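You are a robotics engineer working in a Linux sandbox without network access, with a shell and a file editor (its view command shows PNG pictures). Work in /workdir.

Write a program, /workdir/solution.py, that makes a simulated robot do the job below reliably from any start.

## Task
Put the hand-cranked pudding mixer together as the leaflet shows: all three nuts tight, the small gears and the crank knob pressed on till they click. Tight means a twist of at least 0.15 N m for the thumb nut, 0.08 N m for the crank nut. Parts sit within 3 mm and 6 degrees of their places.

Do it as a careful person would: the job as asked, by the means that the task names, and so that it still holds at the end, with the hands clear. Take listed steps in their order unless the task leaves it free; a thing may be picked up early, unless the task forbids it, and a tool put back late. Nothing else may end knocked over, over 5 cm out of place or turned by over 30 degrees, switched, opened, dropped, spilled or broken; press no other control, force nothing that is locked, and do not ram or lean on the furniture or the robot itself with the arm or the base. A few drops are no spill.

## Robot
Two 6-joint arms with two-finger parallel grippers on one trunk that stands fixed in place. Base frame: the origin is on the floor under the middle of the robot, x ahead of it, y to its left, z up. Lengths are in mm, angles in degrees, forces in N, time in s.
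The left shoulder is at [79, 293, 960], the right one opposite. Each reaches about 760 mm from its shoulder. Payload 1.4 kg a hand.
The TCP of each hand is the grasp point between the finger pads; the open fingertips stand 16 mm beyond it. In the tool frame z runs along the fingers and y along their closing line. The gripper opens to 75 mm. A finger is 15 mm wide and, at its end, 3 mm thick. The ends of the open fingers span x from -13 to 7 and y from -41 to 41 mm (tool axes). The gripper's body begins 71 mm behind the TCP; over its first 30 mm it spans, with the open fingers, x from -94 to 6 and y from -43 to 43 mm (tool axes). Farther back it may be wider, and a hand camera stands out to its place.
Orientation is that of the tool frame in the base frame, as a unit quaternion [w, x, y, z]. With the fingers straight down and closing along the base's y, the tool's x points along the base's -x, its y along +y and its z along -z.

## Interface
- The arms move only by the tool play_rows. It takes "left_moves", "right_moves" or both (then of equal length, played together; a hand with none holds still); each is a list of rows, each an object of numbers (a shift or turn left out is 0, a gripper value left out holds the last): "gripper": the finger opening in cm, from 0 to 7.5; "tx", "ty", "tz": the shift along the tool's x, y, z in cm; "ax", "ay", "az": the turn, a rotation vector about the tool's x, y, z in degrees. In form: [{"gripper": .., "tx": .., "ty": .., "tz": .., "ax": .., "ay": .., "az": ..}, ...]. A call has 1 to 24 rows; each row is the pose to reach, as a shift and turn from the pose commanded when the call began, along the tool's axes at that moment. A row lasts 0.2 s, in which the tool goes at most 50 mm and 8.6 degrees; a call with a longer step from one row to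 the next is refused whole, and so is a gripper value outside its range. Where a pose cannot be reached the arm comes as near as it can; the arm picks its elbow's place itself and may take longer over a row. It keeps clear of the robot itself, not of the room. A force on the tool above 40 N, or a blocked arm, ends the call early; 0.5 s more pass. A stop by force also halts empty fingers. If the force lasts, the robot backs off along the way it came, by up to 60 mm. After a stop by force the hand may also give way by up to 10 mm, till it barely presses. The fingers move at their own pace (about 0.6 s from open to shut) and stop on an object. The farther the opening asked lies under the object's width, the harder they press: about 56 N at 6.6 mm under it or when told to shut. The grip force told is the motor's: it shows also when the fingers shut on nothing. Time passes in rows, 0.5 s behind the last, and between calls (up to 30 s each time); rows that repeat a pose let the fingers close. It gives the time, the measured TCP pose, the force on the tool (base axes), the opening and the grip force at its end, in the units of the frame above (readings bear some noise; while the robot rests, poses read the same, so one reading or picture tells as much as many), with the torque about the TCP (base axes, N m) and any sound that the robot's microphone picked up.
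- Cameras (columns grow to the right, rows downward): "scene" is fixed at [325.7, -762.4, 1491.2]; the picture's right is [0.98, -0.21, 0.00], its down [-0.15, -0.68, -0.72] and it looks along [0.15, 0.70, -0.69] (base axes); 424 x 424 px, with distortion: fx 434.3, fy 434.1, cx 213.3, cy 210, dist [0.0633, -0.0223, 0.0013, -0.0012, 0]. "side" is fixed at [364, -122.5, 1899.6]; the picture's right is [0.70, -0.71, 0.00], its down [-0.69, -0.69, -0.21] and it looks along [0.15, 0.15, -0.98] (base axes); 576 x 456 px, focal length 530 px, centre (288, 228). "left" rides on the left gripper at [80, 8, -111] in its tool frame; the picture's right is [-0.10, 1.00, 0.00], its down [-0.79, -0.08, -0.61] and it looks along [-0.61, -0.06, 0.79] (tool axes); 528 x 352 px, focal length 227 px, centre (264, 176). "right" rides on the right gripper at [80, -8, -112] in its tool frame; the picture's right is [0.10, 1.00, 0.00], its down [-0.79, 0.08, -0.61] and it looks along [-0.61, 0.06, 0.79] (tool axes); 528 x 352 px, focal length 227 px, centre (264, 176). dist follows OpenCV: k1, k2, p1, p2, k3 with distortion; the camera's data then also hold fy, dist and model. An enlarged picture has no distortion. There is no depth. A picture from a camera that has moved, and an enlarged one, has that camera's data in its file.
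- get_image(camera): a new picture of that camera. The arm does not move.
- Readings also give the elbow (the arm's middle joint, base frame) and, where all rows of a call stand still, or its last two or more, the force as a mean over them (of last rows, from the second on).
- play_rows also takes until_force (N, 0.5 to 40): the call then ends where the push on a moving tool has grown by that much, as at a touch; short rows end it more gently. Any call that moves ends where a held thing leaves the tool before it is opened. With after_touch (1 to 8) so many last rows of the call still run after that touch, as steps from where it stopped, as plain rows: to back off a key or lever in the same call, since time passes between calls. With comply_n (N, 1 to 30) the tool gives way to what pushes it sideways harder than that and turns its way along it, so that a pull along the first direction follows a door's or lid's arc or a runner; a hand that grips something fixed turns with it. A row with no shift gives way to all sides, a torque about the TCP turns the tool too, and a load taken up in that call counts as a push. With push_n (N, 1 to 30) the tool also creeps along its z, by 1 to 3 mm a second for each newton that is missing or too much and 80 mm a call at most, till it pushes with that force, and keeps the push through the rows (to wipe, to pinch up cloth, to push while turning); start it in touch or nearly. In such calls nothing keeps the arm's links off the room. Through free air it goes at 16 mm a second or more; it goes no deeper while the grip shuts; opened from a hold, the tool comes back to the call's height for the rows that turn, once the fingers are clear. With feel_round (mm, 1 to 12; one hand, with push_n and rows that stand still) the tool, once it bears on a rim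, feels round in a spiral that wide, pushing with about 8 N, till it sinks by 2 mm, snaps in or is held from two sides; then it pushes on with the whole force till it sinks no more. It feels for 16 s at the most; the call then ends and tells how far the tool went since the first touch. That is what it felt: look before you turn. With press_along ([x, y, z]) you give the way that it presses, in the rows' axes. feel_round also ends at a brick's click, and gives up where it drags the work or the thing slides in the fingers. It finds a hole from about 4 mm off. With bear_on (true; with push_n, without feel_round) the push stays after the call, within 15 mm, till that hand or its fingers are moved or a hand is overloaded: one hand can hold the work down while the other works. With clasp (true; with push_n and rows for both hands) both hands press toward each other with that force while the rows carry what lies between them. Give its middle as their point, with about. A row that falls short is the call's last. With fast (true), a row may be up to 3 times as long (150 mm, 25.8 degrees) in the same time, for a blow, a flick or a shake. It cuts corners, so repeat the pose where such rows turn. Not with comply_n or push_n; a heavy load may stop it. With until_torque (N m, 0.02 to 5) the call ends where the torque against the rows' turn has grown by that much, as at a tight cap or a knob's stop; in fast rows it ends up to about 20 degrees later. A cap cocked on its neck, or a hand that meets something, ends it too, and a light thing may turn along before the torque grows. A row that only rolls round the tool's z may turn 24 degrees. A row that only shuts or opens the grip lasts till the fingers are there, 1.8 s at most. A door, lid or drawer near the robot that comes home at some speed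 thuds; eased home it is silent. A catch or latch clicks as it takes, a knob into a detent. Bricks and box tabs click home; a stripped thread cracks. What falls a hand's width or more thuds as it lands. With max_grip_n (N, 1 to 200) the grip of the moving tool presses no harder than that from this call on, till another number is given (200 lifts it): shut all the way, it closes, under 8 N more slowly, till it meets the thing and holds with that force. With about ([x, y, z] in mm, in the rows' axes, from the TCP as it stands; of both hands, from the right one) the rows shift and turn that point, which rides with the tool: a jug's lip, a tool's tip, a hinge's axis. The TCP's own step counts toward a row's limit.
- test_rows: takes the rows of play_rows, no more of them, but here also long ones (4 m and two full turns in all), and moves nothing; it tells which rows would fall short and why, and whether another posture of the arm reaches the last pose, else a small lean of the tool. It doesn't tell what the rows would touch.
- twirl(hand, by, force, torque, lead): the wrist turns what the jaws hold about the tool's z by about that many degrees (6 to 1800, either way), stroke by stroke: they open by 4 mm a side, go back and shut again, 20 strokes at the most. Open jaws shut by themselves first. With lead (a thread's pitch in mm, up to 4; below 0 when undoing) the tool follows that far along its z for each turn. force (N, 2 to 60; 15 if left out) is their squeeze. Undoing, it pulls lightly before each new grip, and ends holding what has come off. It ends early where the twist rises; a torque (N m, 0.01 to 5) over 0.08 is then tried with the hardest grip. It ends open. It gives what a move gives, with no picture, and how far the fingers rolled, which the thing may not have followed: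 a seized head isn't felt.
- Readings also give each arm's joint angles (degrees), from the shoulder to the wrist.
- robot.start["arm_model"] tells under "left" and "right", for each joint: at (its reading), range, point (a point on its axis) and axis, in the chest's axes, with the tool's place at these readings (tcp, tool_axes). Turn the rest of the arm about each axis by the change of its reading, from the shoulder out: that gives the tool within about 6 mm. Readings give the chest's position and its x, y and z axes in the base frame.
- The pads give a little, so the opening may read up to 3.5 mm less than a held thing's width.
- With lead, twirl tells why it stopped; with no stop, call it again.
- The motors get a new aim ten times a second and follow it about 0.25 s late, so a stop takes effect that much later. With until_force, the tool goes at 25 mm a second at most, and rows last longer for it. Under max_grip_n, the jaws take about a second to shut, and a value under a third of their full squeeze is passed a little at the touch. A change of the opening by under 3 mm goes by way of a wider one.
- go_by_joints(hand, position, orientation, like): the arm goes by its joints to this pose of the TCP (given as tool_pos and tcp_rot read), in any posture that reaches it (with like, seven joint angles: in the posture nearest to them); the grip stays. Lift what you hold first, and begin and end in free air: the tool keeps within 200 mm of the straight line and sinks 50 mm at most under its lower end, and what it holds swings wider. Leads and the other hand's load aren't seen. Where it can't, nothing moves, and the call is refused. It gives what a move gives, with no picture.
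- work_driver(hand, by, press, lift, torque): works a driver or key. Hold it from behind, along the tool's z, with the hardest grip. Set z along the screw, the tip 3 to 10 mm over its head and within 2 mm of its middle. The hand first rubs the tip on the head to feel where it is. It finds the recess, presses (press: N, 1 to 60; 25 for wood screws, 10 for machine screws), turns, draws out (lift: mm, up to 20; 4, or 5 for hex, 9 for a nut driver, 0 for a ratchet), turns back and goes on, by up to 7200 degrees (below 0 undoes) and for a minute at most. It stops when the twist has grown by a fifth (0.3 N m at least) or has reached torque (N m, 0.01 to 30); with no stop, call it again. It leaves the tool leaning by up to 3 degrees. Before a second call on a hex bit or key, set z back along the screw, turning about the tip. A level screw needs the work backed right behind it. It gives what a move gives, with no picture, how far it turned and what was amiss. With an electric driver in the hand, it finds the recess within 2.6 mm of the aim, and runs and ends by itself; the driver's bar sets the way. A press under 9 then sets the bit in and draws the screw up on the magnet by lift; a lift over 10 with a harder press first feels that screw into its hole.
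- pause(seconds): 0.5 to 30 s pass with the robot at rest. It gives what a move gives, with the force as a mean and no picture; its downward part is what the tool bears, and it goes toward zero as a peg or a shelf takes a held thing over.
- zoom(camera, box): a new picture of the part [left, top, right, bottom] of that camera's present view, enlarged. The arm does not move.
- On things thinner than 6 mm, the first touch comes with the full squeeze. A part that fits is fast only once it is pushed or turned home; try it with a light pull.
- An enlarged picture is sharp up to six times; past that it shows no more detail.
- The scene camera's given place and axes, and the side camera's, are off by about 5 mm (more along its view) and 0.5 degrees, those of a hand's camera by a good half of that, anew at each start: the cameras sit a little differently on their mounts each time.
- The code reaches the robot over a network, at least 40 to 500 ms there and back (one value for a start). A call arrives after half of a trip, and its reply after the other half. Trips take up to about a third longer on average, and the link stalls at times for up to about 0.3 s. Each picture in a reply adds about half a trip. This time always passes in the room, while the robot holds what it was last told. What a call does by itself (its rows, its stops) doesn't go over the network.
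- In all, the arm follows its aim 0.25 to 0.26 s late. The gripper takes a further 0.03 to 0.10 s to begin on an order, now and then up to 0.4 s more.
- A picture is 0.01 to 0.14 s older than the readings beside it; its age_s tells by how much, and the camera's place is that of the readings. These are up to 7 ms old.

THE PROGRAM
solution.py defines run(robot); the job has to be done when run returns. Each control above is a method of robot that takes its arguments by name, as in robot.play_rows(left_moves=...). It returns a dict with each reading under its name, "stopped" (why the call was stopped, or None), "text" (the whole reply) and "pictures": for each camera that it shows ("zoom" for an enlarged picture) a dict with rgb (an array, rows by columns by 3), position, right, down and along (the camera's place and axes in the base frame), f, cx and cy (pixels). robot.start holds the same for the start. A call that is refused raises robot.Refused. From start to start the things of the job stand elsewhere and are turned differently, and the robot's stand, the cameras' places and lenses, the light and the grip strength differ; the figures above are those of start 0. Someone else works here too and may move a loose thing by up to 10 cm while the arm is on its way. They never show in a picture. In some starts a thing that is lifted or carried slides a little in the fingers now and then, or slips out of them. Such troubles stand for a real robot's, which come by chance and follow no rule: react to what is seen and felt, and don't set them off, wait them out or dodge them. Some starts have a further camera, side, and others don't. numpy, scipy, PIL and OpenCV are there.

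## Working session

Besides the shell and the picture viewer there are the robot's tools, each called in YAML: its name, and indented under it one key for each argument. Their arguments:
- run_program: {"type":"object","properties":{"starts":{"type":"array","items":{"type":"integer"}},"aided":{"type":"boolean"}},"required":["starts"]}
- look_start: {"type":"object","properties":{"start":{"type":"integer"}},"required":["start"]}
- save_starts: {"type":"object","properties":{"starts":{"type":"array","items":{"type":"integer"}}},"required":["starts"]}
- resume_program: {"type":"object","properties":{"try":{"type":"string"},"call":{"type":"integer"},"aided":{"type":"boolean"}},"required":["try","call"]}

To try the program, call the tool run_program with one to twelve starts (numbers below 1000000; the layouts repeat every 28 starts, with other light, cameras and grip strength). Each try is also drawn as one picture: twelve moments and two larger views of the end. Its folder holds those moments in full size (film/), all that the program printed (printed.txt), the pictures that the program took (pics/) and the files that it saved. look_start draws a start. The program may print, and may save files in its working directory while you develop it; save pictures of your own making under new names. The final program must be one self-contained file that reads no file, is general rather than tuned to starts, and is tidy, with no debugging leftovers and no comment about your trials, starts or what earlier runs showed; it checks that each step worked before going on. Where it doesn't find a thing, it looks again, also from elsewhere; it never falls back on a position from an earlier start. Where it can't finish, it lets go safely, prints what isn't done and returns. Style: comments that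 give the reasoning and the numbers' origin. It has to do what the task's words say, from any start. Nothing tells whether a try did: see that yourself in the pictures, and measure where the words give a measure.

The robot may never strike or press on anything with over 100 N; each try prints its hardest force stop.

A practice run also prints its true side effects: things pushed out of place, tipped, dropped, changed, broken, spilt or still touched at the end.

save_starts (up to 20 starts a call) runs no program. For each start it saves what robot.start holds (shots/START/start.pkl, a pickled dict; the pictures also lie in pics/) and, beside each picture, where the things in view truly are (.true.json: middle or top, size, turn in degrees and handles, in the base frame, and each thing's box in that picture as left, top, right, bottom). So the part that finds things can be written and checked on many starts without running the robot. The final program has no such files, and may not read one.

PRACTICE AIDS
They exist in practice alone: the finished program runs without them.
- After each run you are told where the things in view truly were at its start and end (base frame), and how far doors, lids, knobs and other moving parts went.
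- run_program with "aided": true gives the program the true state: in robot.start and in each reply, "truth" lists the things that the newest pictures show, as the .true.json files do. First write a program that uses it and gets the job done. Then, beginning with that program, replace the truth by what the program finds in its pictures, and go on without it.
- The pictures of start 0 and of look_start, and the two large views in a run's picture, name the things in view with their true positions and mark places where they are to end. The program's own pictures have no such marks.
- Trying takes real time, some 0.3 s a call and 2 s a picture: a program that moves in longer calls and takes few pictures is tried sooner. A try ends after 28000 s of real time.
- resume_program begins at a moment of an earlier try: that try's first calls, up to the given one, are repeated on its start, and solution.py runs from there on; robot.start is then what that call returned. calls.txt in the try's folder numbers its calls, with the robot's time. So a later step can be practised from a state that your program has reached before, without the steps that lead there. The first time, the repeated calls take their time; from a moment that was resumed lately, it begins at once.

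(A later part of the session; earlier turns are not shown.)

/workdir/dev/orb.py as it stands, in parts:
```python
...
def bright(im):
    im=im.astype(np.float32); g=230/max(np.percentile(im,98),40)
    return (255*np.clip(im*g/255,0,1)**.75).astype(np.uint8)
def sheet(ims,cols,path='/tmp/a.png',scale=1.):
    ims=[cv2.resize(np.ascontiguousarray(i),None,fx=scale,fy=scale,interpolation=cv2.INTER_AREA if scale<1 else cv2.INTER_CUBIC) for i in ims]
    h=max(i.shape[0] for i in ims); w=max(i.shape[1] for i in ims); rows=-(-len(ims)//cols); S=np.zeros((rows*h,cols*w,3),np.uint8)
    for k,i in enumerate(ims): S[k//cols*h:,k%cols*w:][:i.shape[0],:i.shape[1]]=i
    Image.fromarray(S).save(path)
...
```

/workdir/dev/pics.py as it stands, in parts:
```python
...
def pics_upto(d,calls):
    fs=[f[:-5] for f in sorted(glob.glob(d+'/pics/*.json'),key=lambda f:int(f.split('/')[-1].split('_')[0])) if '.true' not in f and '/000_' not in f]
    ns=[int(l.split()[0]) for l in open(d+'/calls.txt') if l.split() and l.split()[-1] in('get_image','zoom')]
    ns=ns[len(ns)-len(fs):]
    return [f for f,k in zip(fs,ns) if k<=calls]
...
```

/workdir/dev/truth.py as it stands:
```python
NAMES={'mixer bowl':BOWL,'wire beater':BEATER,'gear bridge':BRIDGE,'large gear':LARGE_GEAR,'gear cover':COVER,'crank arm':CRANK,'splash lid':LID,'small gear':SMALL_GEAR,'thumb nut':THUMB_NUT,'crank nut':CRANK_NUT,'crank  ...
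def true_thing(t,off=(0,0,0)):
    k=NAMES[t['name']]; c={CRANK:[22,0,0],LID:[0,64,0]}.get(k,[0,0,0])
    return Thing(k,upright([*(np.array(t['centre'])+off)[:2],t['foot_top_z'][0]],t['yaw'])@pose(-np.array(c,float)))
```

View /tmp/a.png

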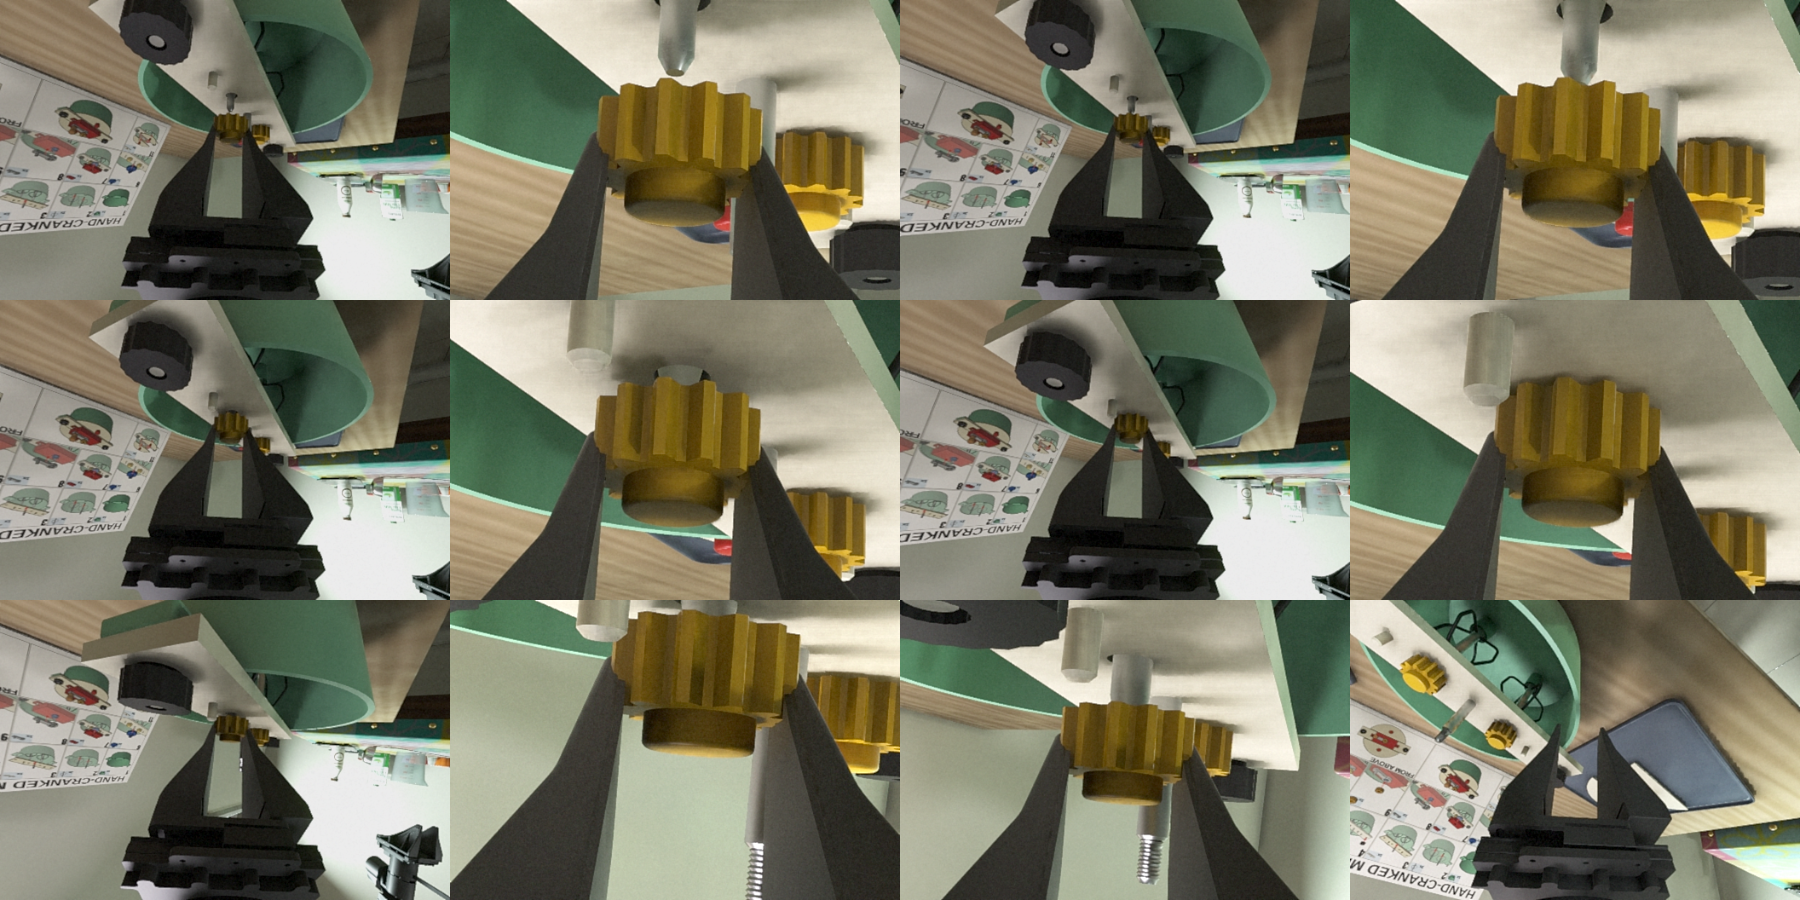

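```bash
cd /workdir; awk '{printf "%s%s ", ($1%10==0?$1":":""), substr($4,1,1)} END{print ""}' runs/044_start21/calls.txt | fold -w 220; grep -h "^FETCH" runs/04[0-3]_start*/debug.txt | grep -E "small gear|knob" | sed 's/.*\] //' | awk '{print $2}' | sort -n | uniq -c; cat src/60_room.py src/68_detect.py
```

```text
p p g g p g z p p 10:g z p p g z p p g z 20:p p g z p p g z p p 30:p g z p p g z p p g 40:z p p g z p p g z p 50:p g z p p p z z p z 60:z p z z p z z p z z 70:p z z p z z p z z p 80:z z p z z p z z p z 90:z p p z z p z z
 p z 100:z p z z p z z p z z 110:p z z p z z p p p z 120:p p z p p z p p p p 130:p p z p p p z p p z 140:p p z p p p p p p p 150:z p p g p p p p p p 160:p p z p p p z p p z 170:p p z p p p p p p z 180:p p z z p z z p z z
 190:p z p z p p p z p p 200:z p p p p p p z p p 210:z z p z z p z z p z 220:p z p p p p p z p p 230:p p g p p p p p p p 240:p p z p p p p z p p 250:p p g p p p p p p p 260:p p z p p p p z p p 270:p p g p p p p p p p 280
:p p z p p p p z p p 290:p p g p p p p p p p 300:p p z p p p p z p p 310:p p g p p p p p p p 320:p p z p p p p z p p 330:p p g p p p p p p p 340:p p z p p p p z p p 350:p p g p p p p p p p 360:p p z p p p p z p p 370:p p
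 g p p p p p p p 380:p p z p p p p z p p 390:g p p p p p p p z p 400:p p p 
     39 0
      1 10
      6 20
      3 30
      2 38
      1 45
# ======================================================================================
# Keeping clear: a height map of the table, and ways and viewpoints over it
# ======================================================================================

MARGIN = 14     # a moving hand keeps this far from things: it sags and cuts corners by up to 10 mm


class Relief:
    """Heights of the things on the table, over a `level` that holds wherever nothing is known."""

    CELL, CORNER, CELLS = 2.0, np.array([0, -1000]), np.array([500, 1000])

    def __init__(self, things=(), level=TABLE, decks=()):
        self.heights = {0: np.full(self.CELLS, level, np.float32)}
        solids = [apply(thing.T, corners) for thing in things for corners in thing.shape.hulls] + list(decks)
        for corners in sorted(solids, key=lambda corners: corners[:, 2].max()):
            outline = cv2.convexHull(self.cells(corners)[:, ::-1].astype(np.int32))
            cv2.fillConvexPoly(self.heights[0], outline, max(level, float(corners[:, 2].max())))

    def cells(self, points):
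        return np.clip(np.round((points[..., :2] - self.CORNER) / self.CELL), 0, self.CELLS - 1).astype(int)

    def under(self, points, beside=0):
        """The greatest height within `beside` mm of each point."""
        if beside not in self.heights:
            width = 2 * round(beside / self.CELL) + 1
            disc = cv2.getStructuringElement(cv2.MORPH_ELLIPSE, (width, width))
            self.heights[beside] = cv2.dilate(self.heights[0], disc)
        cells = self.cells(points)
        return self.heights[beside][cells[..., 0], cells[..., 1]]

    def room(self, points, beside):
        """The least height of the points over what lies within `beside` mm of them."""
        return float((points[..., 2] - self.under(points, beside)).min())


def in_own_way(arm, points):
    """Whether a hand there comes too near the robot's stand, its trunk or the arm's own foot.

    The numbers bound the poses that test_rows turns down."""
    x, y, z = points.T
    foot = np.hypot(x - arm.linkage.base[0], y - arm.linkage.base[1]) < 95
    return bool((((z < 875) & (x < 205)) | foot | ((y * arm.side < 150) & (x < 130))).any())


def body_of(arm, opening=None):
    """Points on the hand and what it holds, in the tool's frame."""
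    points = hand_points(round(arm.opening if opening is None else opening), arm.side)
    return np.r_[points, apply(arm.hold, arm.held.kind.points)] if arm.held else points


def swing(a, b):
    """Joint readings from a to b, all joints moving evenly."""
    return list(np.linspace(a, b, math.ceil(np.abs(b - a).max() / 1.2) + 2))


def climb(arm, T, body, relief):
    """Joint readings along a way up from pose T, and the heights there. Straight up is always
    clear; where the arm's reach ends, the hand draws in or leans as far as there is room."""
    inward = unit((arm.linkage.base - T[:3, 3]) * [1, 1, 0])
    steps = [np.r_[rise * UP + way * shift * inward, way * lean * np.cross(UP, inward)]
             for rise, shift, lean in ((5, 2, 0), (5, 0, 1), (3, 4, 0), (3, 0, 2), (1, 5, 0), (1, 0, 2))
             for way in (1, -1)]
    path, heights = [arm.joints_for(T, spare=-90)], [T[2, 3]]
    while heights[-1] < TABLE + 400 and len(path) < 120:
        options = []
        for cost, step in enumerate([np.r_[6 * UP, 0, 0, 0]] + steps):
            if options and min(options)[0] <= cost:
                break
            q, points = arm.joints_for(nudged(T, step), spare=0.0), apply(nudged(T, step), body)
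            if q is not None and (not cost or relief.room(points, 6) > 4 and not in_own_way(arm, points)):
                options.append((cost + 3 * max(6 - arm.linkage.spare(q), 0), cost, q, step))
        if not options:
            break
        _, _, q, step = min(options)
        T = nudged(T, step)
        path.append(q)
        heights.append(T[2, 3])
    return path, heights


def way_to(arm, T, relief, least, opening=None):
    """Three legs of joint readings that lead to pose T: up, across and down. The hand crosses as low
    as the margin allows, but above the height `least`."""
    arm.reading_for(T)
    body = body_of(arm, max(arm.opening, opening or 0))
    ends = [climb(arm, end, body, relief) for end in (arm.T, T)]

    def is_clear(path):
        # On a short way the arm has no time to stray.
        margin = MARGIN if np.abs(path[0] - path[-1]).max() > 3 else 4
        for k, q in enumerate(path[::3] + path[-1:]):
            points = apply(arm.model(q), body)
            if relief.room(points, margin) < margin or points[:, 2].min() < least or k and in_own_way(arm, points):
                return False
        return True

    # Where the even swing is not clear, a stop halfway helps: with the elbow opened, or anywhere.
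    detours = [np.zeros(6), np.array([0, 12, -25, 8, 0, 0]), *np.random.default_rng(0).normal(0, 16, (60, 6))]
    low, high = sorted([arm.T[2, 3], T[2, 3]])
    for detour in detours:
        for height in [0, *np.arange(low + 25, high, 30)] + [high + more for more in (0, 20, 45, 80, 120, 180, 250)]:
            up, down = (path[:np.searchsorted(heights, height) + 1] for path, heights in ends)
            halfway = (up[-1] + down[-1]) / 2 + detour
            across = swing(up[-1], halfway) + swing(halfway, down[-1])
            if arm.linkage.spare(halfway) > 0 and is_clear([up[-1], down[-1]]) and is_clear(across):
                return up, across, down[::-1]
    raise Trouble(f"the {arm.name} arm has no clear way to {T[:3, 3].round()}")


def viewpoints(arm, point, distances, relief, furthest):
    """Clear poses, as (pose, joints, turn, tilt), whose camera sees the point past the fingertips.

    No part of the hand goes beyond x = `furthest`, behind which the leaflet stands."""
    out = point - arm.linkage.base
    body, found = body_of(arm), []
    for distance in distances:
        # The fingers hide the lower half of the picture; this ray is the middle of the upper half.
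        seen = arm.mount[:3, 3] + distance * np.array([-0.34, 0, 0.94])
        for turn in (0, -25, 25, -50, 50, -75, 75, -100, 100):
            for tilt in (0, -15, 15, 30, 45):
                R = facing(math.degrees(math.atan2(out[1], out[0])) + turn, tilt)
                T = pose(point - R @ seen, R)
                q = arm.joints_for(T, spare=6.0)
                # Nearer than 220 mm to the trunk, or far across it, the other arm would be in the way.
                if q is not None and T[0, 3] > 220 and -75 < q[0] * arm.side < 80:
                    points = apply(T, body)
                    clear = relief.room(points, MARGIN) > MARGIN and points[:, 0].max() < furthest
                    if clear and not in_own_way(arm, points):
                        found.append((T, q, turn, tilt))
    return found


# ======================================================================================
# Where in some views a kind of thing may stand
# ======================================================================================

@functools.lru_cache(None)
def usual_outline(kind, azimuth, slant):
    """The edges, about the kind's middle, that show from a camera's usual distance in that direction.

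    Their weights are dealt into columns by the way they run in the picture: a mere line then
    agrees with one column only."""
    R = rot([0, 0, azimuth]) @ rot([0, slant, 0])
    eye = kind.middle + 330 * R @ UP
    points, tangents, weights = kind.shape.edges(eye)
    shown = np.flatnonzero(~kind.shape.hides(eye, points))
    ways = np.round(np.arctan2(tangents @ R[:, 1], tangents @ R[:, 0]) / (math.pi / 4)) % 4
    columns = [shown[ways[shown] == way] for way in range(4)]
    columns = [some for some in columns if weights[some].sum() > 0.09 * weights[shown].sum()]
    rows = [some[np.linspace(0, len(some) - 1, 64 // len(columns)).astype(int)] for some in columns]
    dealt = np.kron(np.eye(len(rows)), np.ones((len(rows[0]), 1)))
    rows = np.concatenate(rows)
    edges = points[rows] - kind.middle, tangents[rows], dealt * weights[rows, None]
    return [part.astype(np.float32) for part in edges]


def standing_out(view, middles, kind):
    """How much (0 to 1) a squat part there would differ in colour from all round it, the same way."""
    scales = view.f / view.local(middles)[:, 2]
    pixels, rays = view.pixels(middles)[:, None], scales[:, None, None] * ring(1, 12)
    inner, outer = (sample(view.blurred(2.5), pixels + radius * rays) + 12
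                    for radius in (0.55 * kind.extent, math.hypot(kind.extent, kind.height / 2) + 5))
    steps = np.log(inner / outer)
    steps -= 0.6 * brightness(steps)[..., None]     # shadows alter the brightness, and hardly the hue
    alike = np.sort(np.einsum("ijk,ik->ij", steps, unit(np.einsum("ijk->ik", steps))), 1)[:, 2].clip(0)
    return alike / (alike + 0.25)


class Chart:
    """How well a kind's outline agrees with some views, at upright poses all over an area (x0, x1, y0, y1)."""

    def __init__(self, kind, area, floors):
        self.kind, self.step = kind, 10.0 if kind is TRAY else float(np.clip(kind.extent / 8, 2.5, 6.5))
        turns = math.ceil(math.radians(kind.period) * kind.extent / self.step / 1.5) if kind.period > 60 else 1
        self.yaws = np.arange(turns) * kind.period / turns
        grid = np.meshgrid(np.arange(*area[:2], self.step), np.arange(*area[2:], self.step), [0.0], indexing="ij")
        self.places = np.stack(grid, -1).reshape(-1, 3)
        self.places[:, 2] = floors.under(self.places)
        self.total = np.zeros((turns, *grid[0].shape[:2]), np.float32)
        self.count = np.zeros(len(self.places))

    def add(self, view):
        """Take in a view in which the known things are blotted out."""
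        kind, middles = self.kind, self.places + self.kind.height / 2 * UP
        sights = unit(view.eye - middles)
        near = np.flatnonzero((sights[:, 2] > 0.47) & (sights @ view.T[:3, 2] < -0.5))
        free = np.zeros(len(near))
        for aside in at_height(ring(0.6 * kind.extent, 5), 0):
            u, v = view.pixels(middles[near] + aside).T
            inside = (u >= 0) & (u < view.size[0]) & (v >= 0) & (v < view.size[1])
            free[inside] += view.free[v[inside].astype(int), u[inside].astype(int)] / 5
        shown = near[free > (0.5 if kind.extent < 60 else 0.3)]
        # Places that are seen from nearly the same direction share one outline.
        azimuths = np.round(np.degrees(np.arctan2(sights[shown, 1], sights[shown, 0])) / 20).astype(int) % 18
        groups = azimuths + 18 * np.round(np.degrees(np.arccos(sights[shown, 2])) / 12).astype(int)
        scores = np.zeros((len(self.yaws), len(middles)), np.float32)
        for group in np.unique(groups).tolist():
            members = shown[groups == group]
            poses = np.tile(np.eye(4), (len(members), 1, 1))
            poses[:, :3, 3] = self.places[members]
            for k, yaw in enumerate(self.yaws):
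                poses[:, :3, :3] = rot([0, 0, yaw])
                edges = usual_outline(kind, round(group - yaw / 20) % 18 * 20, group // 18 * 12)
                columns = np.maximum(view.agreement(edges, poses, 0.6 * self.step), 0.02)
                scores[k, members] = np.exp(np.log(columns).mean(1))
        if kind.period <= 60 and len(shown):
            scores[0, shown] += 0.5 * standing_out(view, middles[shown], kind)
        # The views disagree by some millimetres, so each may have its best place a little aside.
        square = np.ones((2 * round(3.5 / self.step) + 1,) * 2, np.uint8)
        for total, layer in zip(self.total, scores.reshape(self.total.shape)):
            total += cv2.dilate(layer, square)
        self.count += cv2.dilate(scores[0].reshape(self.total.shape[1:]), square).ravel() > 0

    def guesses(self, count):
        """Things at the best poses. A tray is nearly square, and the ends of a part on its side are much
        alike, so these are also tried the other way round."""
        total = self.total.reshape(len(self.yaws), -1)
        poses = np.tile(np.eye(4), (len(self.places), 1, 1))
        poses[:, :3, 3] = self.places
        poses[:, :3, :3] = np.array([rot([0, 0, yaw]) for yaw in self.yaws])[total.argmax(0)]
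        best = peaks(poses, total.max(0) / (self.count + 0.7), count, max(12.0, 0.15 * self.kind.extent))
        spins = (0, 90) if self.kind is TRAY else (0, 180) if 0 < self.kind.lean < 135 else (0,)
        return [(score, Thing(self.kind, turned @ pose(-self.kind.middle)))
                for T, score in best for turned in spun([T], spins)]


def propped(thing, relief):
    """The same thing where it would come to rest on what is under it: on the plane that is lowest at its middle."""
    middle, points = apply(thing.T, thing.kind.middle), apply(thing.T, thing.kind.points)
    rows = np.c_[(points - middle)[:, :2], np.ones(len(points))]
    bounds = [(-0.4, 0.4), (-0.4, 0.4), (None, None)]
    *slope, rise = linprog([0, 0, 1], -rows, points[:, 2] - relief.under(points), bounds=bounds).x
    step = np.r_[rise * UP, np.degrees(np.arctan([slope[1], -slope[0], 0]))]
    return Thing(thing.kind, nudged(thing.T @ pose(thing.kind.middle), step) @ pose(-thing.kind.middle))


def weakest_side(views, thing):
    """How well the views bear out that one of a large thing's four sides which they bear out least.
    Straight edges are all about, and two or three of them may well happen to fit."""
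    sums, half = np.zeros((2, 4)), np.abs(thing.kind.rim - thing.kind.middle).max(0)[:2]
    for view in views:
        points, tangents, weights = view.outline(thing.shape, thing.T)
        x, y = ((points - thing.kind.middle)[:, :2] / half).T
        dealt = np.c_[x > 0.7, x < -0.7, y > 0.7, y < -0.7] * weights[:, None]
        if len(points) >= 8:
            scores = view.agreement((points, tangents, dealt), thing.T[None], 2.5, 2000)
            sums += dealt.sum(0) * np.r_[scores, np.ones((1, 4))]
    return float(((sums[0] + 0.5) / (sums[1] + 5)).min())


def table_bounds(views, things):
    """The box (low corner, high corner) that is known to be table. The robot stands square to it.

    Its edges at the front and the sides are the first strong lines beyond all that stands on it."""
    middles = np.array([apply(thing.T, thing.kind.middle) for thing in things])
    bounds = np.array([middles.min(0), middles.max(0)])[:, :2]
    known, steps = [(thing.shape, thing.T) for thing in things], np.arange(4, 400, 2.0)
    for side, axis in ((0, 0), (0, 1), (1, 1)):
        out, along = np.eye(3)[axis] * (2 * side - 1), np.eye(3)[1 - axis]
        points = np.linspace(*bounds[:, 1 - axis], 120)[:, None] * along + bounds[side, axis] * abs(out) + TABLE * UP
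        poses = np.array([pose(step * out) for step in steps])
        line = points, np.tile(along, (120, 1)), np.ones(120)
        scores = sum(view.without(known).agreement(line, poses, 2) for view in views)
        debug("EDGE", side, axis, round(scores.max(), 2), bounds[side, axis] + out[axis] * steps[np.argmax(scores > 0.8 * scores.max())], np.sort(scores[np.abs(steps - steps[scores.argmax()]) > 15])[-1].round(2))
        if scores.max() > 0.5:
            bounds[side, axis] += out[axis] * steps[np.argmax(scores > 0.8 * scores.max())]
    return bounds


def overlap(a, b):
    """Whether two things can't both be there. Anything may stand on a tray."""
    if (a.kind is TRAY) != (b.kind is TRAY) or norm((a.T - b.T)[:2, 3]) > 400:
        return False
    outlines = [apply(thing.T, thing.kind.rim)[:, :2].astype(np.float32) for thing in (a, b)]
    outlines = [cv2.convexHull(outline) for outline in outlines]
    return cv2.intersectConvexConvex(*outlines)[0] > 0.25 * min(map(cv2.contourArea, outlines))
```

View /workdir/runs/044_start21/film.png

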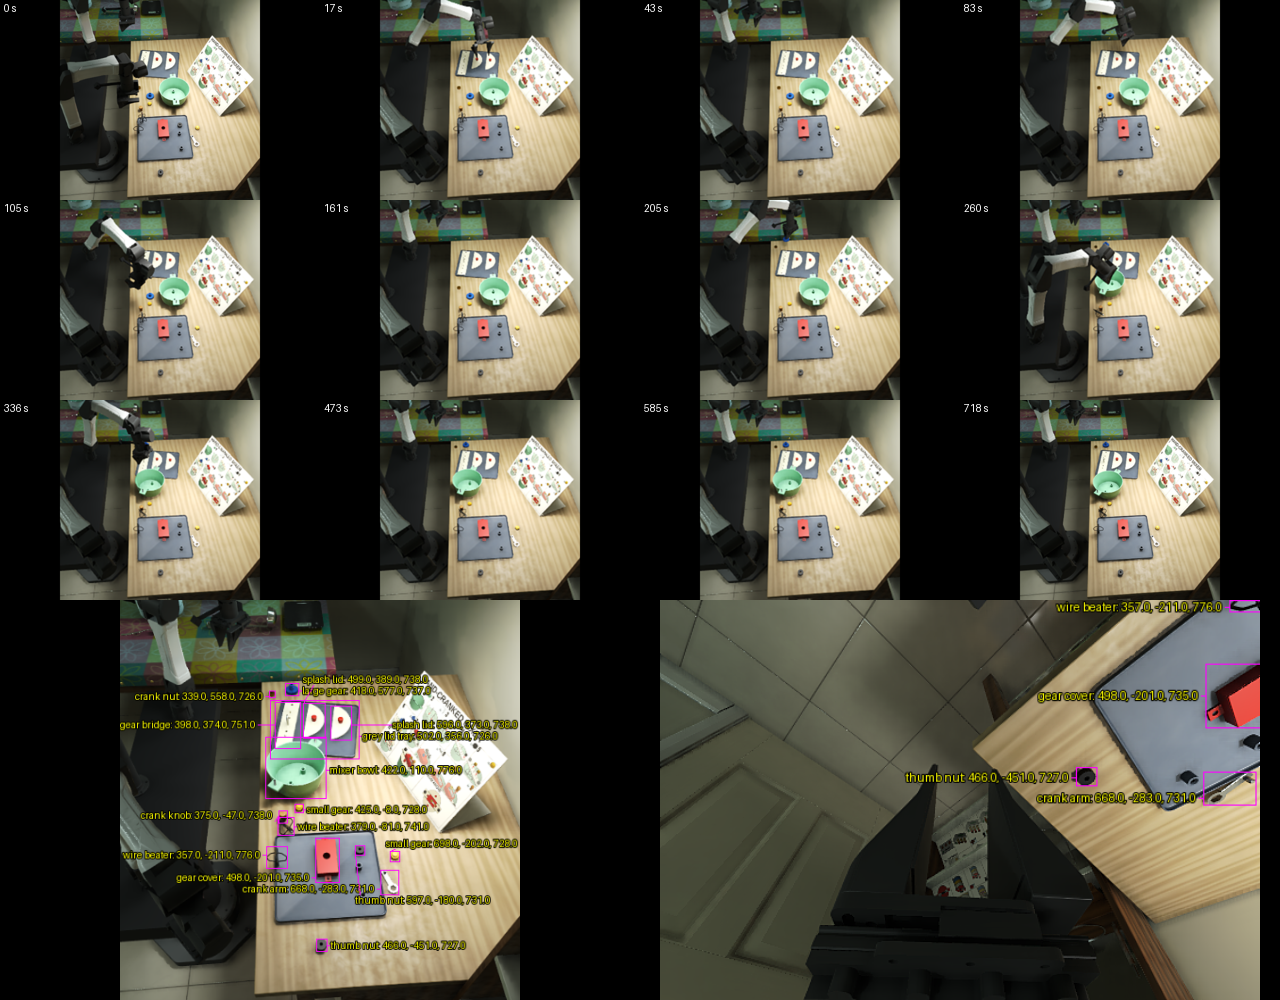

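```bash
cd /workdir; cat > /tmp/v1.py <<'E'
exec(open('/workdir/dev/pics.py').read())
d='/workdir/runs/044_start21'
ims=[]
for c in (170,173,180,191,193,197,201,208,220,222,228,233):
    f=pics_upto(d,c)[-1]
    im=np.array(Image.open(f+'.png').convert('RGB')); print(c,f, im.shape)
    ims.append(cv2.resize(bright(im),(450,int(450*im.shape[0]/im.shape[1]))))
sheet(ims,4)
E
OMP_NUM_THREADS=1 timeout 200 python3 /tmp/v1.py; sed -n 160,245p runs/044_start21/calls.txt | awk '{printf "%s:%s:%s  ", $1,$2,$4} END{print ""}'
```

```text
170 /workdir/runs/044_start21/pics/197_zoom (352, 528, 3)
173 /workdir/runs/044_start21/pics/200_zoom (352, 528, 3)
180 /workdir/runs/044_start21/pics/208_zoom (352, 528, 3)
191 /workdir/runs/044_start21/pics/222_zoom (352, 528, 3)
193 /workdir/runs/044_start21/pics/224_zoom (352, 528, 3)
197 /workdir/runs/044_start21/pics/229_zoom (352, 528, 3)
201 /workdir/runs/044_start21/pics/232_zoom (352, 528, 3)
208 /workdir/runs/044_start21/pics/240_zoom (352, 528, 3)
220 /workdir/runs/044_start21/pics/253_zoom (352, 528, 3)
222 /workdir/runs/044_start21/pics/255_zoom (352, 528, 3)
228 /workdir/runs/044_start21/pics/262_zoom (352, 528, 3)
233 /workdir/runs/044_start21/pics/268_right (352, 528, 3)
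160:233.9:play_rows  161:237.3:play_rows  162:237.3:zoom  163:242.9:play_rows  164:247.0:play_rows  165:248.3:play_rows  166:248.4:zoom  167:249.9:play_rows  168:251.2:play_rows  169:251.3:zoom  170:252.7:play_rows  171:253.7:play_rows  172:253.8:zoom  173:256.7:play_rows  174:257.8:pause  175:258.9:play_rows  176:260.3:play_rows  177:264.9:play_rows  178:268.4:play_rows  179:268.4:zoom  180:272.2:play_rows  181:276.6:play_rows  182:276.6:zoom  183:276.7:zoom  184:278.5:play_rows  185:278.6:zoom  186:278.7:zoom  187:280.7:play_rows  188:280.8:zoom  189:280.8:zoom  190:293.3:play_rows  191:293.4:zoom  192:297.6:play_rows  193:297.6:zoom  194:316.5:play_rows  195:317.8:play_rows  196:319.2:play_rows  197:319.2:zoom  198:320.7:play_rows  199:322.1:play_rows  200:322.1:zoom  201:323.4:play_rows  202:324.4:pause  203:325.6:play_rows  204:327.0:play_rows  205:332.2:play_rows  206:335.7:play_rows  207:335.8:zoom  208:339.7:play_rows  209:344.0:play_rows  210:344.1:zoom  211:344.2:zoom  212:346.0:play_rows  213:346.1:zoom  214:346.1:zoom  215:347.9:play_rows  216:348.0:zoom  217:348.1:zoom  218:362.3:play_rows  219:362.3:zoom  220:366.6:play_rows  221:366.6:zoom  222:380.2:pause  223:381.4:play_rows  224:382.8:play_rows  225:388.2:play_rows  226:391.7:play_rows  227:391.8:zoom  228:397.1:play_rows  229:402.6:play_rows  230:403.6:play_rows  231:405.0:play_rows  232:405.0:get_image  233:406.4:play_rows  234:407.8:play_rows  235:409.2:play_rows  236:410.9:play_rows  237:412.1:play_rows  238:413.5:play_rows  239:419.1:play_rows  240:420.5:play_rows  241:424.0:play_rows  242:424.1:zoom  243:425.6:pause  244:426.5:play_rows  245:427.9:play_rows  
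```

View /tmp/a.png

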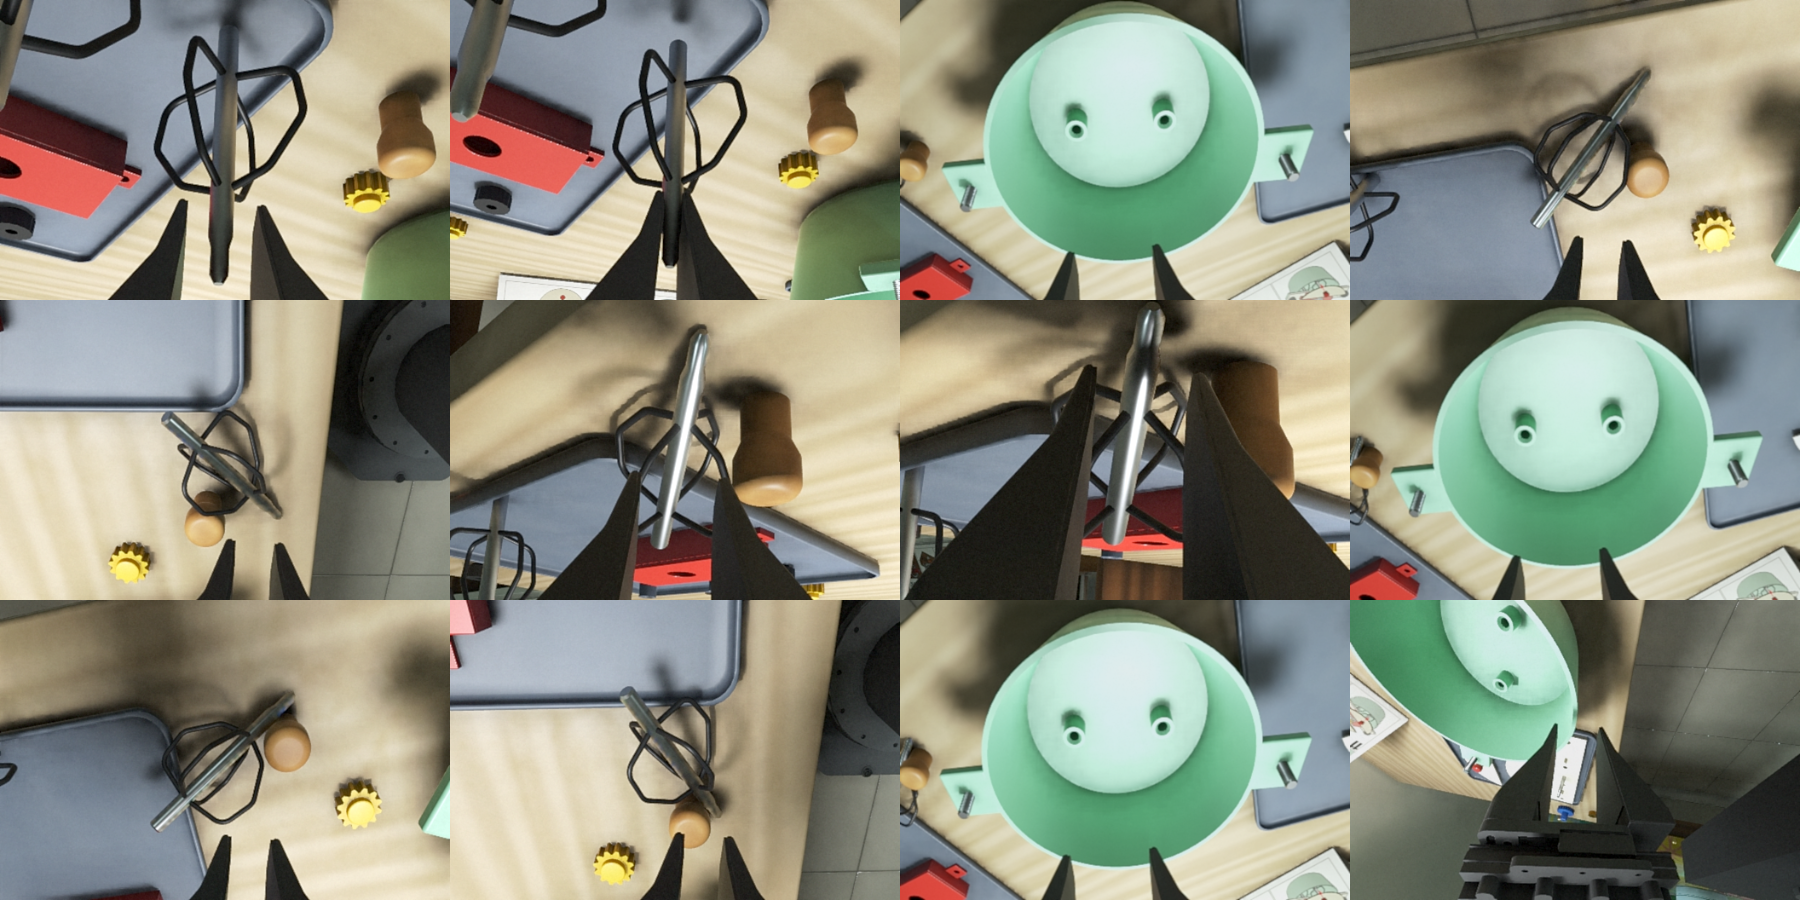

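```bash
cd /workdir; cat dev/falls.py; cat dev/dry.py; cat dev/truth.py; cat src/25_hand.py; for s in 22 23 25 26 27; do echo == $s; cat runs/044_start$s/printed.txt; done
```

```text
exec(open('/workdir/dev/pics.py').read())
import re
def after(run,tag):
    d=f'/workdir/runs/{run}'; L=world(f'{d}/state_{tag}.pkl'); n=pickle.load(open(f'{d}/state_{tag}.pkl','rb'))['calls']
    nxt=[int(l.split()[4]) for l in open(d+'/debug.txt') if l.startswith('== STATE drop') and int(l.split()[4])>n]
    a=len(pics_upto(d,n)); fs=pics_upto(d,nxt[0] if nxt else 9999)[a:]
    fs=[f for f in fs if f.endswith('zoom')]; over,close=[],[]; k=0
    while k<len(fs):
        v=load(fs[k]); arm=min(L.arms,key=lambda a:(v.told[1,3]-a.linkage.base[1])**2) 
        w=load(fs[k+1]) if k+1<len(fs) else None
        # which arm: the one whose joints fit
        c=[a for a in L.arms if (lambda q:q is not None and a.linkage.spare(q)>0)(a.linkage.joints(v.told@inv(a.told_mount)))]
        if len(c)==1: arm=c[0]
        elif c: 
            p=v.on_plane(v.size/2,TABLE); arm=reach_of(L.arms,p)[0]
        v=view_of(arm,fs[k],40)
        if w is not None and norm(w.eye-v.told[:3,3])<2 and abs(v.f-454)<3:
            v.rgb,v.size=np.hstack([v.rgb,w.rgb]),v.size*[2,1]; over.append(v); k+=2
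        else: close.append(v); k+=1
    return L,over,close
def offset(run,L):
    m=re.search(r'mixer bowl middle \[([^\]]*)\]',open(f'/workdir/runs/{run}/'+'film.txt').read()) if False else None
BOWLS={'0':[646,94],'2':[549,99],'6':[606,5],'7':[635,46],'9':[548,144],'13':[580,7]}
FAILS=[('041_start0','drop1',THUMB_NUT,[677,-157,738]),('041_start0','drop5',CRANK,[506,-368,730]),('041_start2','drop1',KNOB,[373,106,739]),('041_start2','drop2',CRANK_NUT,[504,177,726]),
('041_start2','drop3',BEATER,[482,-310,749]),('041_start9','drop0',CRANK_NUT,[492,437,739]),('041_start9','drop2',SMALL_GEAR,[529,-200,736]),('041_start13','drop1',LARGE_GEAR,[509,271,741])]
def place(run,L,c): return np.array(c)+np.r_[L.bowl.T[:2,3]-BOWLS[run.split('start')[1]],0]
def dataset():
    out=[]
    for s in BOWLS:
        run=f'041_start{s}'; txt=open(f'/workdir/runs/{run}/debug.txt').read()
        for m in re.finditer(r'^DROP ([a-z ]+) from.*\n== STATE (drop\d)',txt,re.M):
            rest=txt[m.end():]; t=re.search(r'^TRUE (.*)|^RESULT.* ALL (.*)',rest,re.M); t=t.group(1) or t.group(2)
            c=[(json.loads(a),int(b)) for a,b in re.findall(r'(\[[^\]]*\]) y\S+ t(\d+)',t)]
            out.append((run,m.group(2),KK[m.group(1)],c))
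    return out
def case(run,tag,part,c):
    L,over,close=after(run,tag); L.lost={part}
    c=[(place(run,L,p),t) for p,t in c]
    c=max(c,key=lambda p:min([norm((p[0]-apply(t.T,t.kind.middle))[:2]) for t in L.things if t.kind.part is part]+[999]))
    return L,over,close,c[0],c[1]
def identify(L,part,views,point):
    guesses = L.lying_anyhow(stances(part, True), views, (point[:2, None] + [-35, 35]).ravel(), 2)
    s,T=max((L.refit(views, thing) for thing in guesses[:20]), key=lambda pair: pair[0], default=(0, None)); return Fit(T,s,s)
"""dry.py first last [seed]: the whole job without physics or pictures, to try the planning"""
exec(open('/workdir/dev/pics.py').read())
import traceback
LOG=[]
def debug(*a):
    if a and a[0] in('FETCH','ASIDE','WORKPLACE','WIND','TROUBLE','RIGHT','TURN'): LOG.append(' '.join(map(str,a)))
def dump(*a): pass
def on_trouble(*a): pass
def truth_near(*a): pass
def fake_play(s,aims,opening=None,after=0,**o):
    for A in aims:
        q=s.linkage.joints(A)
        if q is None or s.linkage.spare(q)<-2: LOG.append(f'  UNREACHABLE aim {A[:3,3].round()} {traceback.extract_stack()[-3].name}/{traceback.extract_stack()[-2].name} {None if q is None else q.round()}'); break
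    s.rows=getattr(s,'rows',0)+len(aims)
    if aims: s.aim=s.read=aims[-1]
    if opening is not None: s.opening=opening if opening else s.want-1
Arm.play=fake_play; Arm.rest=lambda s,seconds=0:None; Arm.close_up=lambda s,*a:None; Arm.picture=lambda s,*a:None; Arm.want=5
class Dry(Fitter):
    def look_at(s,*a,**k): return True
    def sight_mixer(s,*a,**k): return True
    def sight_held(s,*a,**k): return True
    def sight_both(s,*a,**k): return True
    def check_seated(s,*a,**k): return None
    def search(s,view,thing,*a,**k): return Fit(thing.T,1)
    def pick(s,thing,arm,grip): arm.want=grip.width; return super().pick(thing,arm,grip)
    def sight_offset(s,*a): return np.zeros(6)
    def insert(s,arm,seat,step,away):
        if step.kind is CRANK: s.hook_on(arm,seat,step,0)
        s.align(arm,seat,step.entry+5,1,away); s.lower(arm,seat,step.rest)
    def square_crank(s): step=STEPS[8]; s.turn_crank(s.seats_of(step)[0],10); s.turn_crank(s.seats_of(step)[0],0)
    def wind(s,nut,step):
        seat=min(step.seats,key=lambda seat:norm(s.offset(nut.T,seat)[:3])); arm,grip,first,last=s.winding(seat,nut.kind)
        if first-last<150 or grip.tilt: debug('WIND',arm.name,grip.tilt,round(first-last))
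        s.go(arm,shifted(levelled(s.bowl.T@seat,first),(step.rest+20)*UP)@inv(grip.hold),grip.gape); nut.tight=True; nut.T=s.bowl.T@seat
def layout(n,seed=0):
    r=type('R',(),{})(); r.start=pickle.load(open(f'/workdir/shots/{n}/start.pkl','rb')); r.seen=[]
    L=Dry(r); seen={}
    for f in glob.glob(f'/workdir/shots/{n}/pics/*.true.json')+glob.glob(f'/workdir/runs/*_start{n}/pics/0*.true.json'):
        d=json.load(open(f))
        for t in d if isinstance(d,list) else d.get('things',[]):
            if t['name'] in NAMES and sum(k[0]==NAMES[t['name']].name for k in seen)<NAMES[t['name']].count and not any(k[0]==NAMES[t['name']].name and norm(np.subtract(k[1],t['centre']))<5 for k in seen): seen[NAMES[t['name']].name,tuple(t['centre'])]=t
    L.things=[true_thing(t) for t in seen.values()]; L.bowl=[t for t in L.things if t.kind is BOWL][0]; L.middle=L.bowl.T[:3,3].copy(); L.furthest=L.middle[0]+100
    rng=np.random.default_rng(seed*100+n)
    front={1:301,3:251,6:347,9:245,12:352,13:316,14:303,2:244,5:247,8:249,11:347}.get(n,min(apply(t.T,t.kind.rim)[:,0].min() for t in L.things)-8); mid={4:-230}.get(n,L.middle[1]); L.table=np.array([[front,mid-580],[max(apply(t.T,t.kind.middle)[0] for t in L.things),mid+580]])
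    def drop(th,near,rad):
        rel=Relief([t for t in L.things if t is not th])
        for _ in range(3000):
            p=np.array([*(near[:2]+rng.uniform(-rad,rad,2)),0]); p[2]=rel.under(p); T=upright(p,rng.uniform(0,360))
            if p[2]<TABLE+5 and front+20<p[0]<L.middle[0]+150 and rel.under(apply(T,th.kind.points),10).max()<p[2]+.5: th.T=T; return True
    for k in L.missing():
        if k.handles:
            while k in L.missing(): th=Thing(k,np.eye(4)); drop(th,L.middle+[-100,0,0],250); L.things.append(th)
    if seed:
        for i in rng.permutation(len(L.loose()))[:5]: th=L.loose()[i]; drop(th,th.T[:3,3],80)
    for a in L.arms: a.reply={a.name+'_grip_force':0}
    L.busy=L.arms[0]
    for a in L.arms: L.park(a)
    return L
if __name__=='__main__':
  for n in range(int(sys.argv[1]),int(sys.argv[2])+1):
    LOG.clear(); t0=time.time(); L=layout(n,int(sys.argv[3]) if len(sys.argv)>3 else 0); res='ok'
    try:
        for step in STEPS:
            for k in range(3):
                try: L.do(step); break
                except Trouble as e:
                    LOG.append('TROUBLE '+str(e)+' in '+'/'.join(f.name for f in traceback.extract_tb(e.__traceback__)[2:]))
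                    if k==2: raise
                    L.free_hand(); L.find_mixer()
                    if L.workplace is not None and not L.at_workplace(): L.workplace=None
        for a in L.arms: L.park(a)
    except Trouble as e: res='FAIL '+str(e)+' in '+'/'.join(f.name for f in traceback.extract_tb(e.__traceback__)[2:])
    print(n,res,'asides',sum(l.startswith('ASIDE') for l in LOG),'rows',sum(getattr(a,'rows',0) for a in L.arms),round(time.time()-t0),'s',flush=True)
    for l in LOG:
        if l.startswith(('  UNR','WIND','TROUBLE','WORK')) or res!='ok' and l in LOG[-3:] or os.environ.get('V'): print('    ',l)
NAMES={'mixer bowl':BOWL,'wire beater':BEATER,'gear bridge':BRIDGE,'large gear':LARGE_GEAR,'gear cover':COVER,'crank arm':CRANK,'splash lid':LID,'small gear':SMALL_GEAR,'thumb nut':THUMB_NUT,'crank nut':CRANK_NUT,'crank knob':KNOB,'grey lid tray':TRAY,'grey gear tray':TRAY}
def true_thing(t,off=(0,0,0)):
    k=NAMES[t['name']]; c={CRANK:[22,0,0],LID:[0,64,0]}.get(k,[0,0,0])
    return Thing(k,upright([*(np.array(t['centre'])+off)[:2],t['foot_top_z'][0]],t['yaw'])@pose(-np.array(c,float)))
def finger_shape(opening, edges=True):
    """Both fingers and the gripper's body in the tool frame, as measured in the hand cameras."""
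    shape = Shape()
    # (z, thickness) of a finger's outer edge on the camera's side; (z, x) of its far edge.
    outer = ((14.5, 2.97), (8, 4.11), (0, 5.49), (-8, 6.86), (-13, 7.93), (-30, 14.92), (-47, 21.91))
    far = ((14, -3.7), (8, -10.8), (2, -17.7), (-4, -22.7), (-10, -27.7), (-18, -34.2), (-26, -40.5),
           (-34, -47.6))
    for side in (-1, 1):
        def at(x, out, z):
            return [x, side * (opening / 2 + out), z]

        if edges:
            front = [at(5.8 + 0.0106 * (16 - z), thick, z) for z, thick in outer]
            back = [at(x, 0.045 * (16 - z) - 0.39, z) for z, x in far]
            for chain in (front, back) if opening > 35 else (front,):
                for a, b in zip(chain, chain[1:]):
                    shape.line(a, b)
            shape.line(at(5.3, 0.6, 16), at(5.3, 1.8, 16), 6)
        else:
            cuts = [[at(x, out, z) for x, out in ((6.3, -0.3), (6.3, thick), (end, inner), (end, inner + 3))]
                    for z, thick, end, inner in ((16.3, 2.8, -3, -0.3), (0, 5.6, -20, 0), (-12, 7.7, -30, 0.5),
                                                 (-50, 23.5, -62, 2), (-70, 24, -90, 2))]
            for a, b in zip(cuts, cuts[1:]):
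                shape.solid(np.array(a + b))
    if not edges:
        shape.prism(box(-94, 2, -45, 45), -180, -66, top=0, foot=0, side=0)
    return shape


def lattice(low, high, pitch):
    """Points on the faces of a box."""
    axes = [np.linspace(a, b, max(2, math.ceil((b - a) / pitch) + 1)) for a, b in zip(low, high)]
    points = np.stack(np.meshgrid(*axes), -1).reshape(-1, 3)
    return points[((points == low) | (points == high)).any(1)]


@functools.lru_cache(None)
def hand_points(opening, side):
    """Points all over a hand (tool frame), to be kept clear of things."""
    parts = []
    for z in np.r_[16:-30:-3.5, -30:-75:-8]:
        far = np.interp(-z, [-16, -2, 18, 34, 55, 70], [-3, -18, -34, -48, -75, -92])
        thick = np.interp(-z, [-16, 13, 47, 70], [2.8, 8, 22, 24])
        for x in np.linspace(far, 6.3, math.ceil((6.3 - far) / (4 if z > -30 else 9)) + 1):
            parts += [[[x, way * (opening / 2 + out), z] for out in (0, thick / 2, thick) for way in (-1, 1)]]
    parts += [lattice([-94, -48, -101], [6, 48, -71], 10), lattice([-100, -32, -200], [-12, 32, -101], 14),
              lattice([-12, -5, -128], [80, 5, -117], 8) + [0, 4 * side, 0],      # the camera's stalk
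              lattice([-12, -12, -24], [12, 12, 0], 6) @ rot([0, -37.6, 0]).T + [80, 8 * side, -112]]
    return np.concatenate(parts)


== 22
Trying again: the large gear is not where it was.
Trying again: the crank knob is not where it was.
The mixer is put together.
== 23
Trying again: the crank does not stay along the bridge.
The mixer is put together.
== 25
Trying again: the crank arm can't be made out in the fingers.
The mixer is put together.
== 26
Trying again: the thumb nut did not stay where it was put down.
Trying again: the bridge has slipped in the fingers.
The mixer is put together.
== 27
Trying again: the small gear did not stay where it was put down.
The mixer is put together.
```

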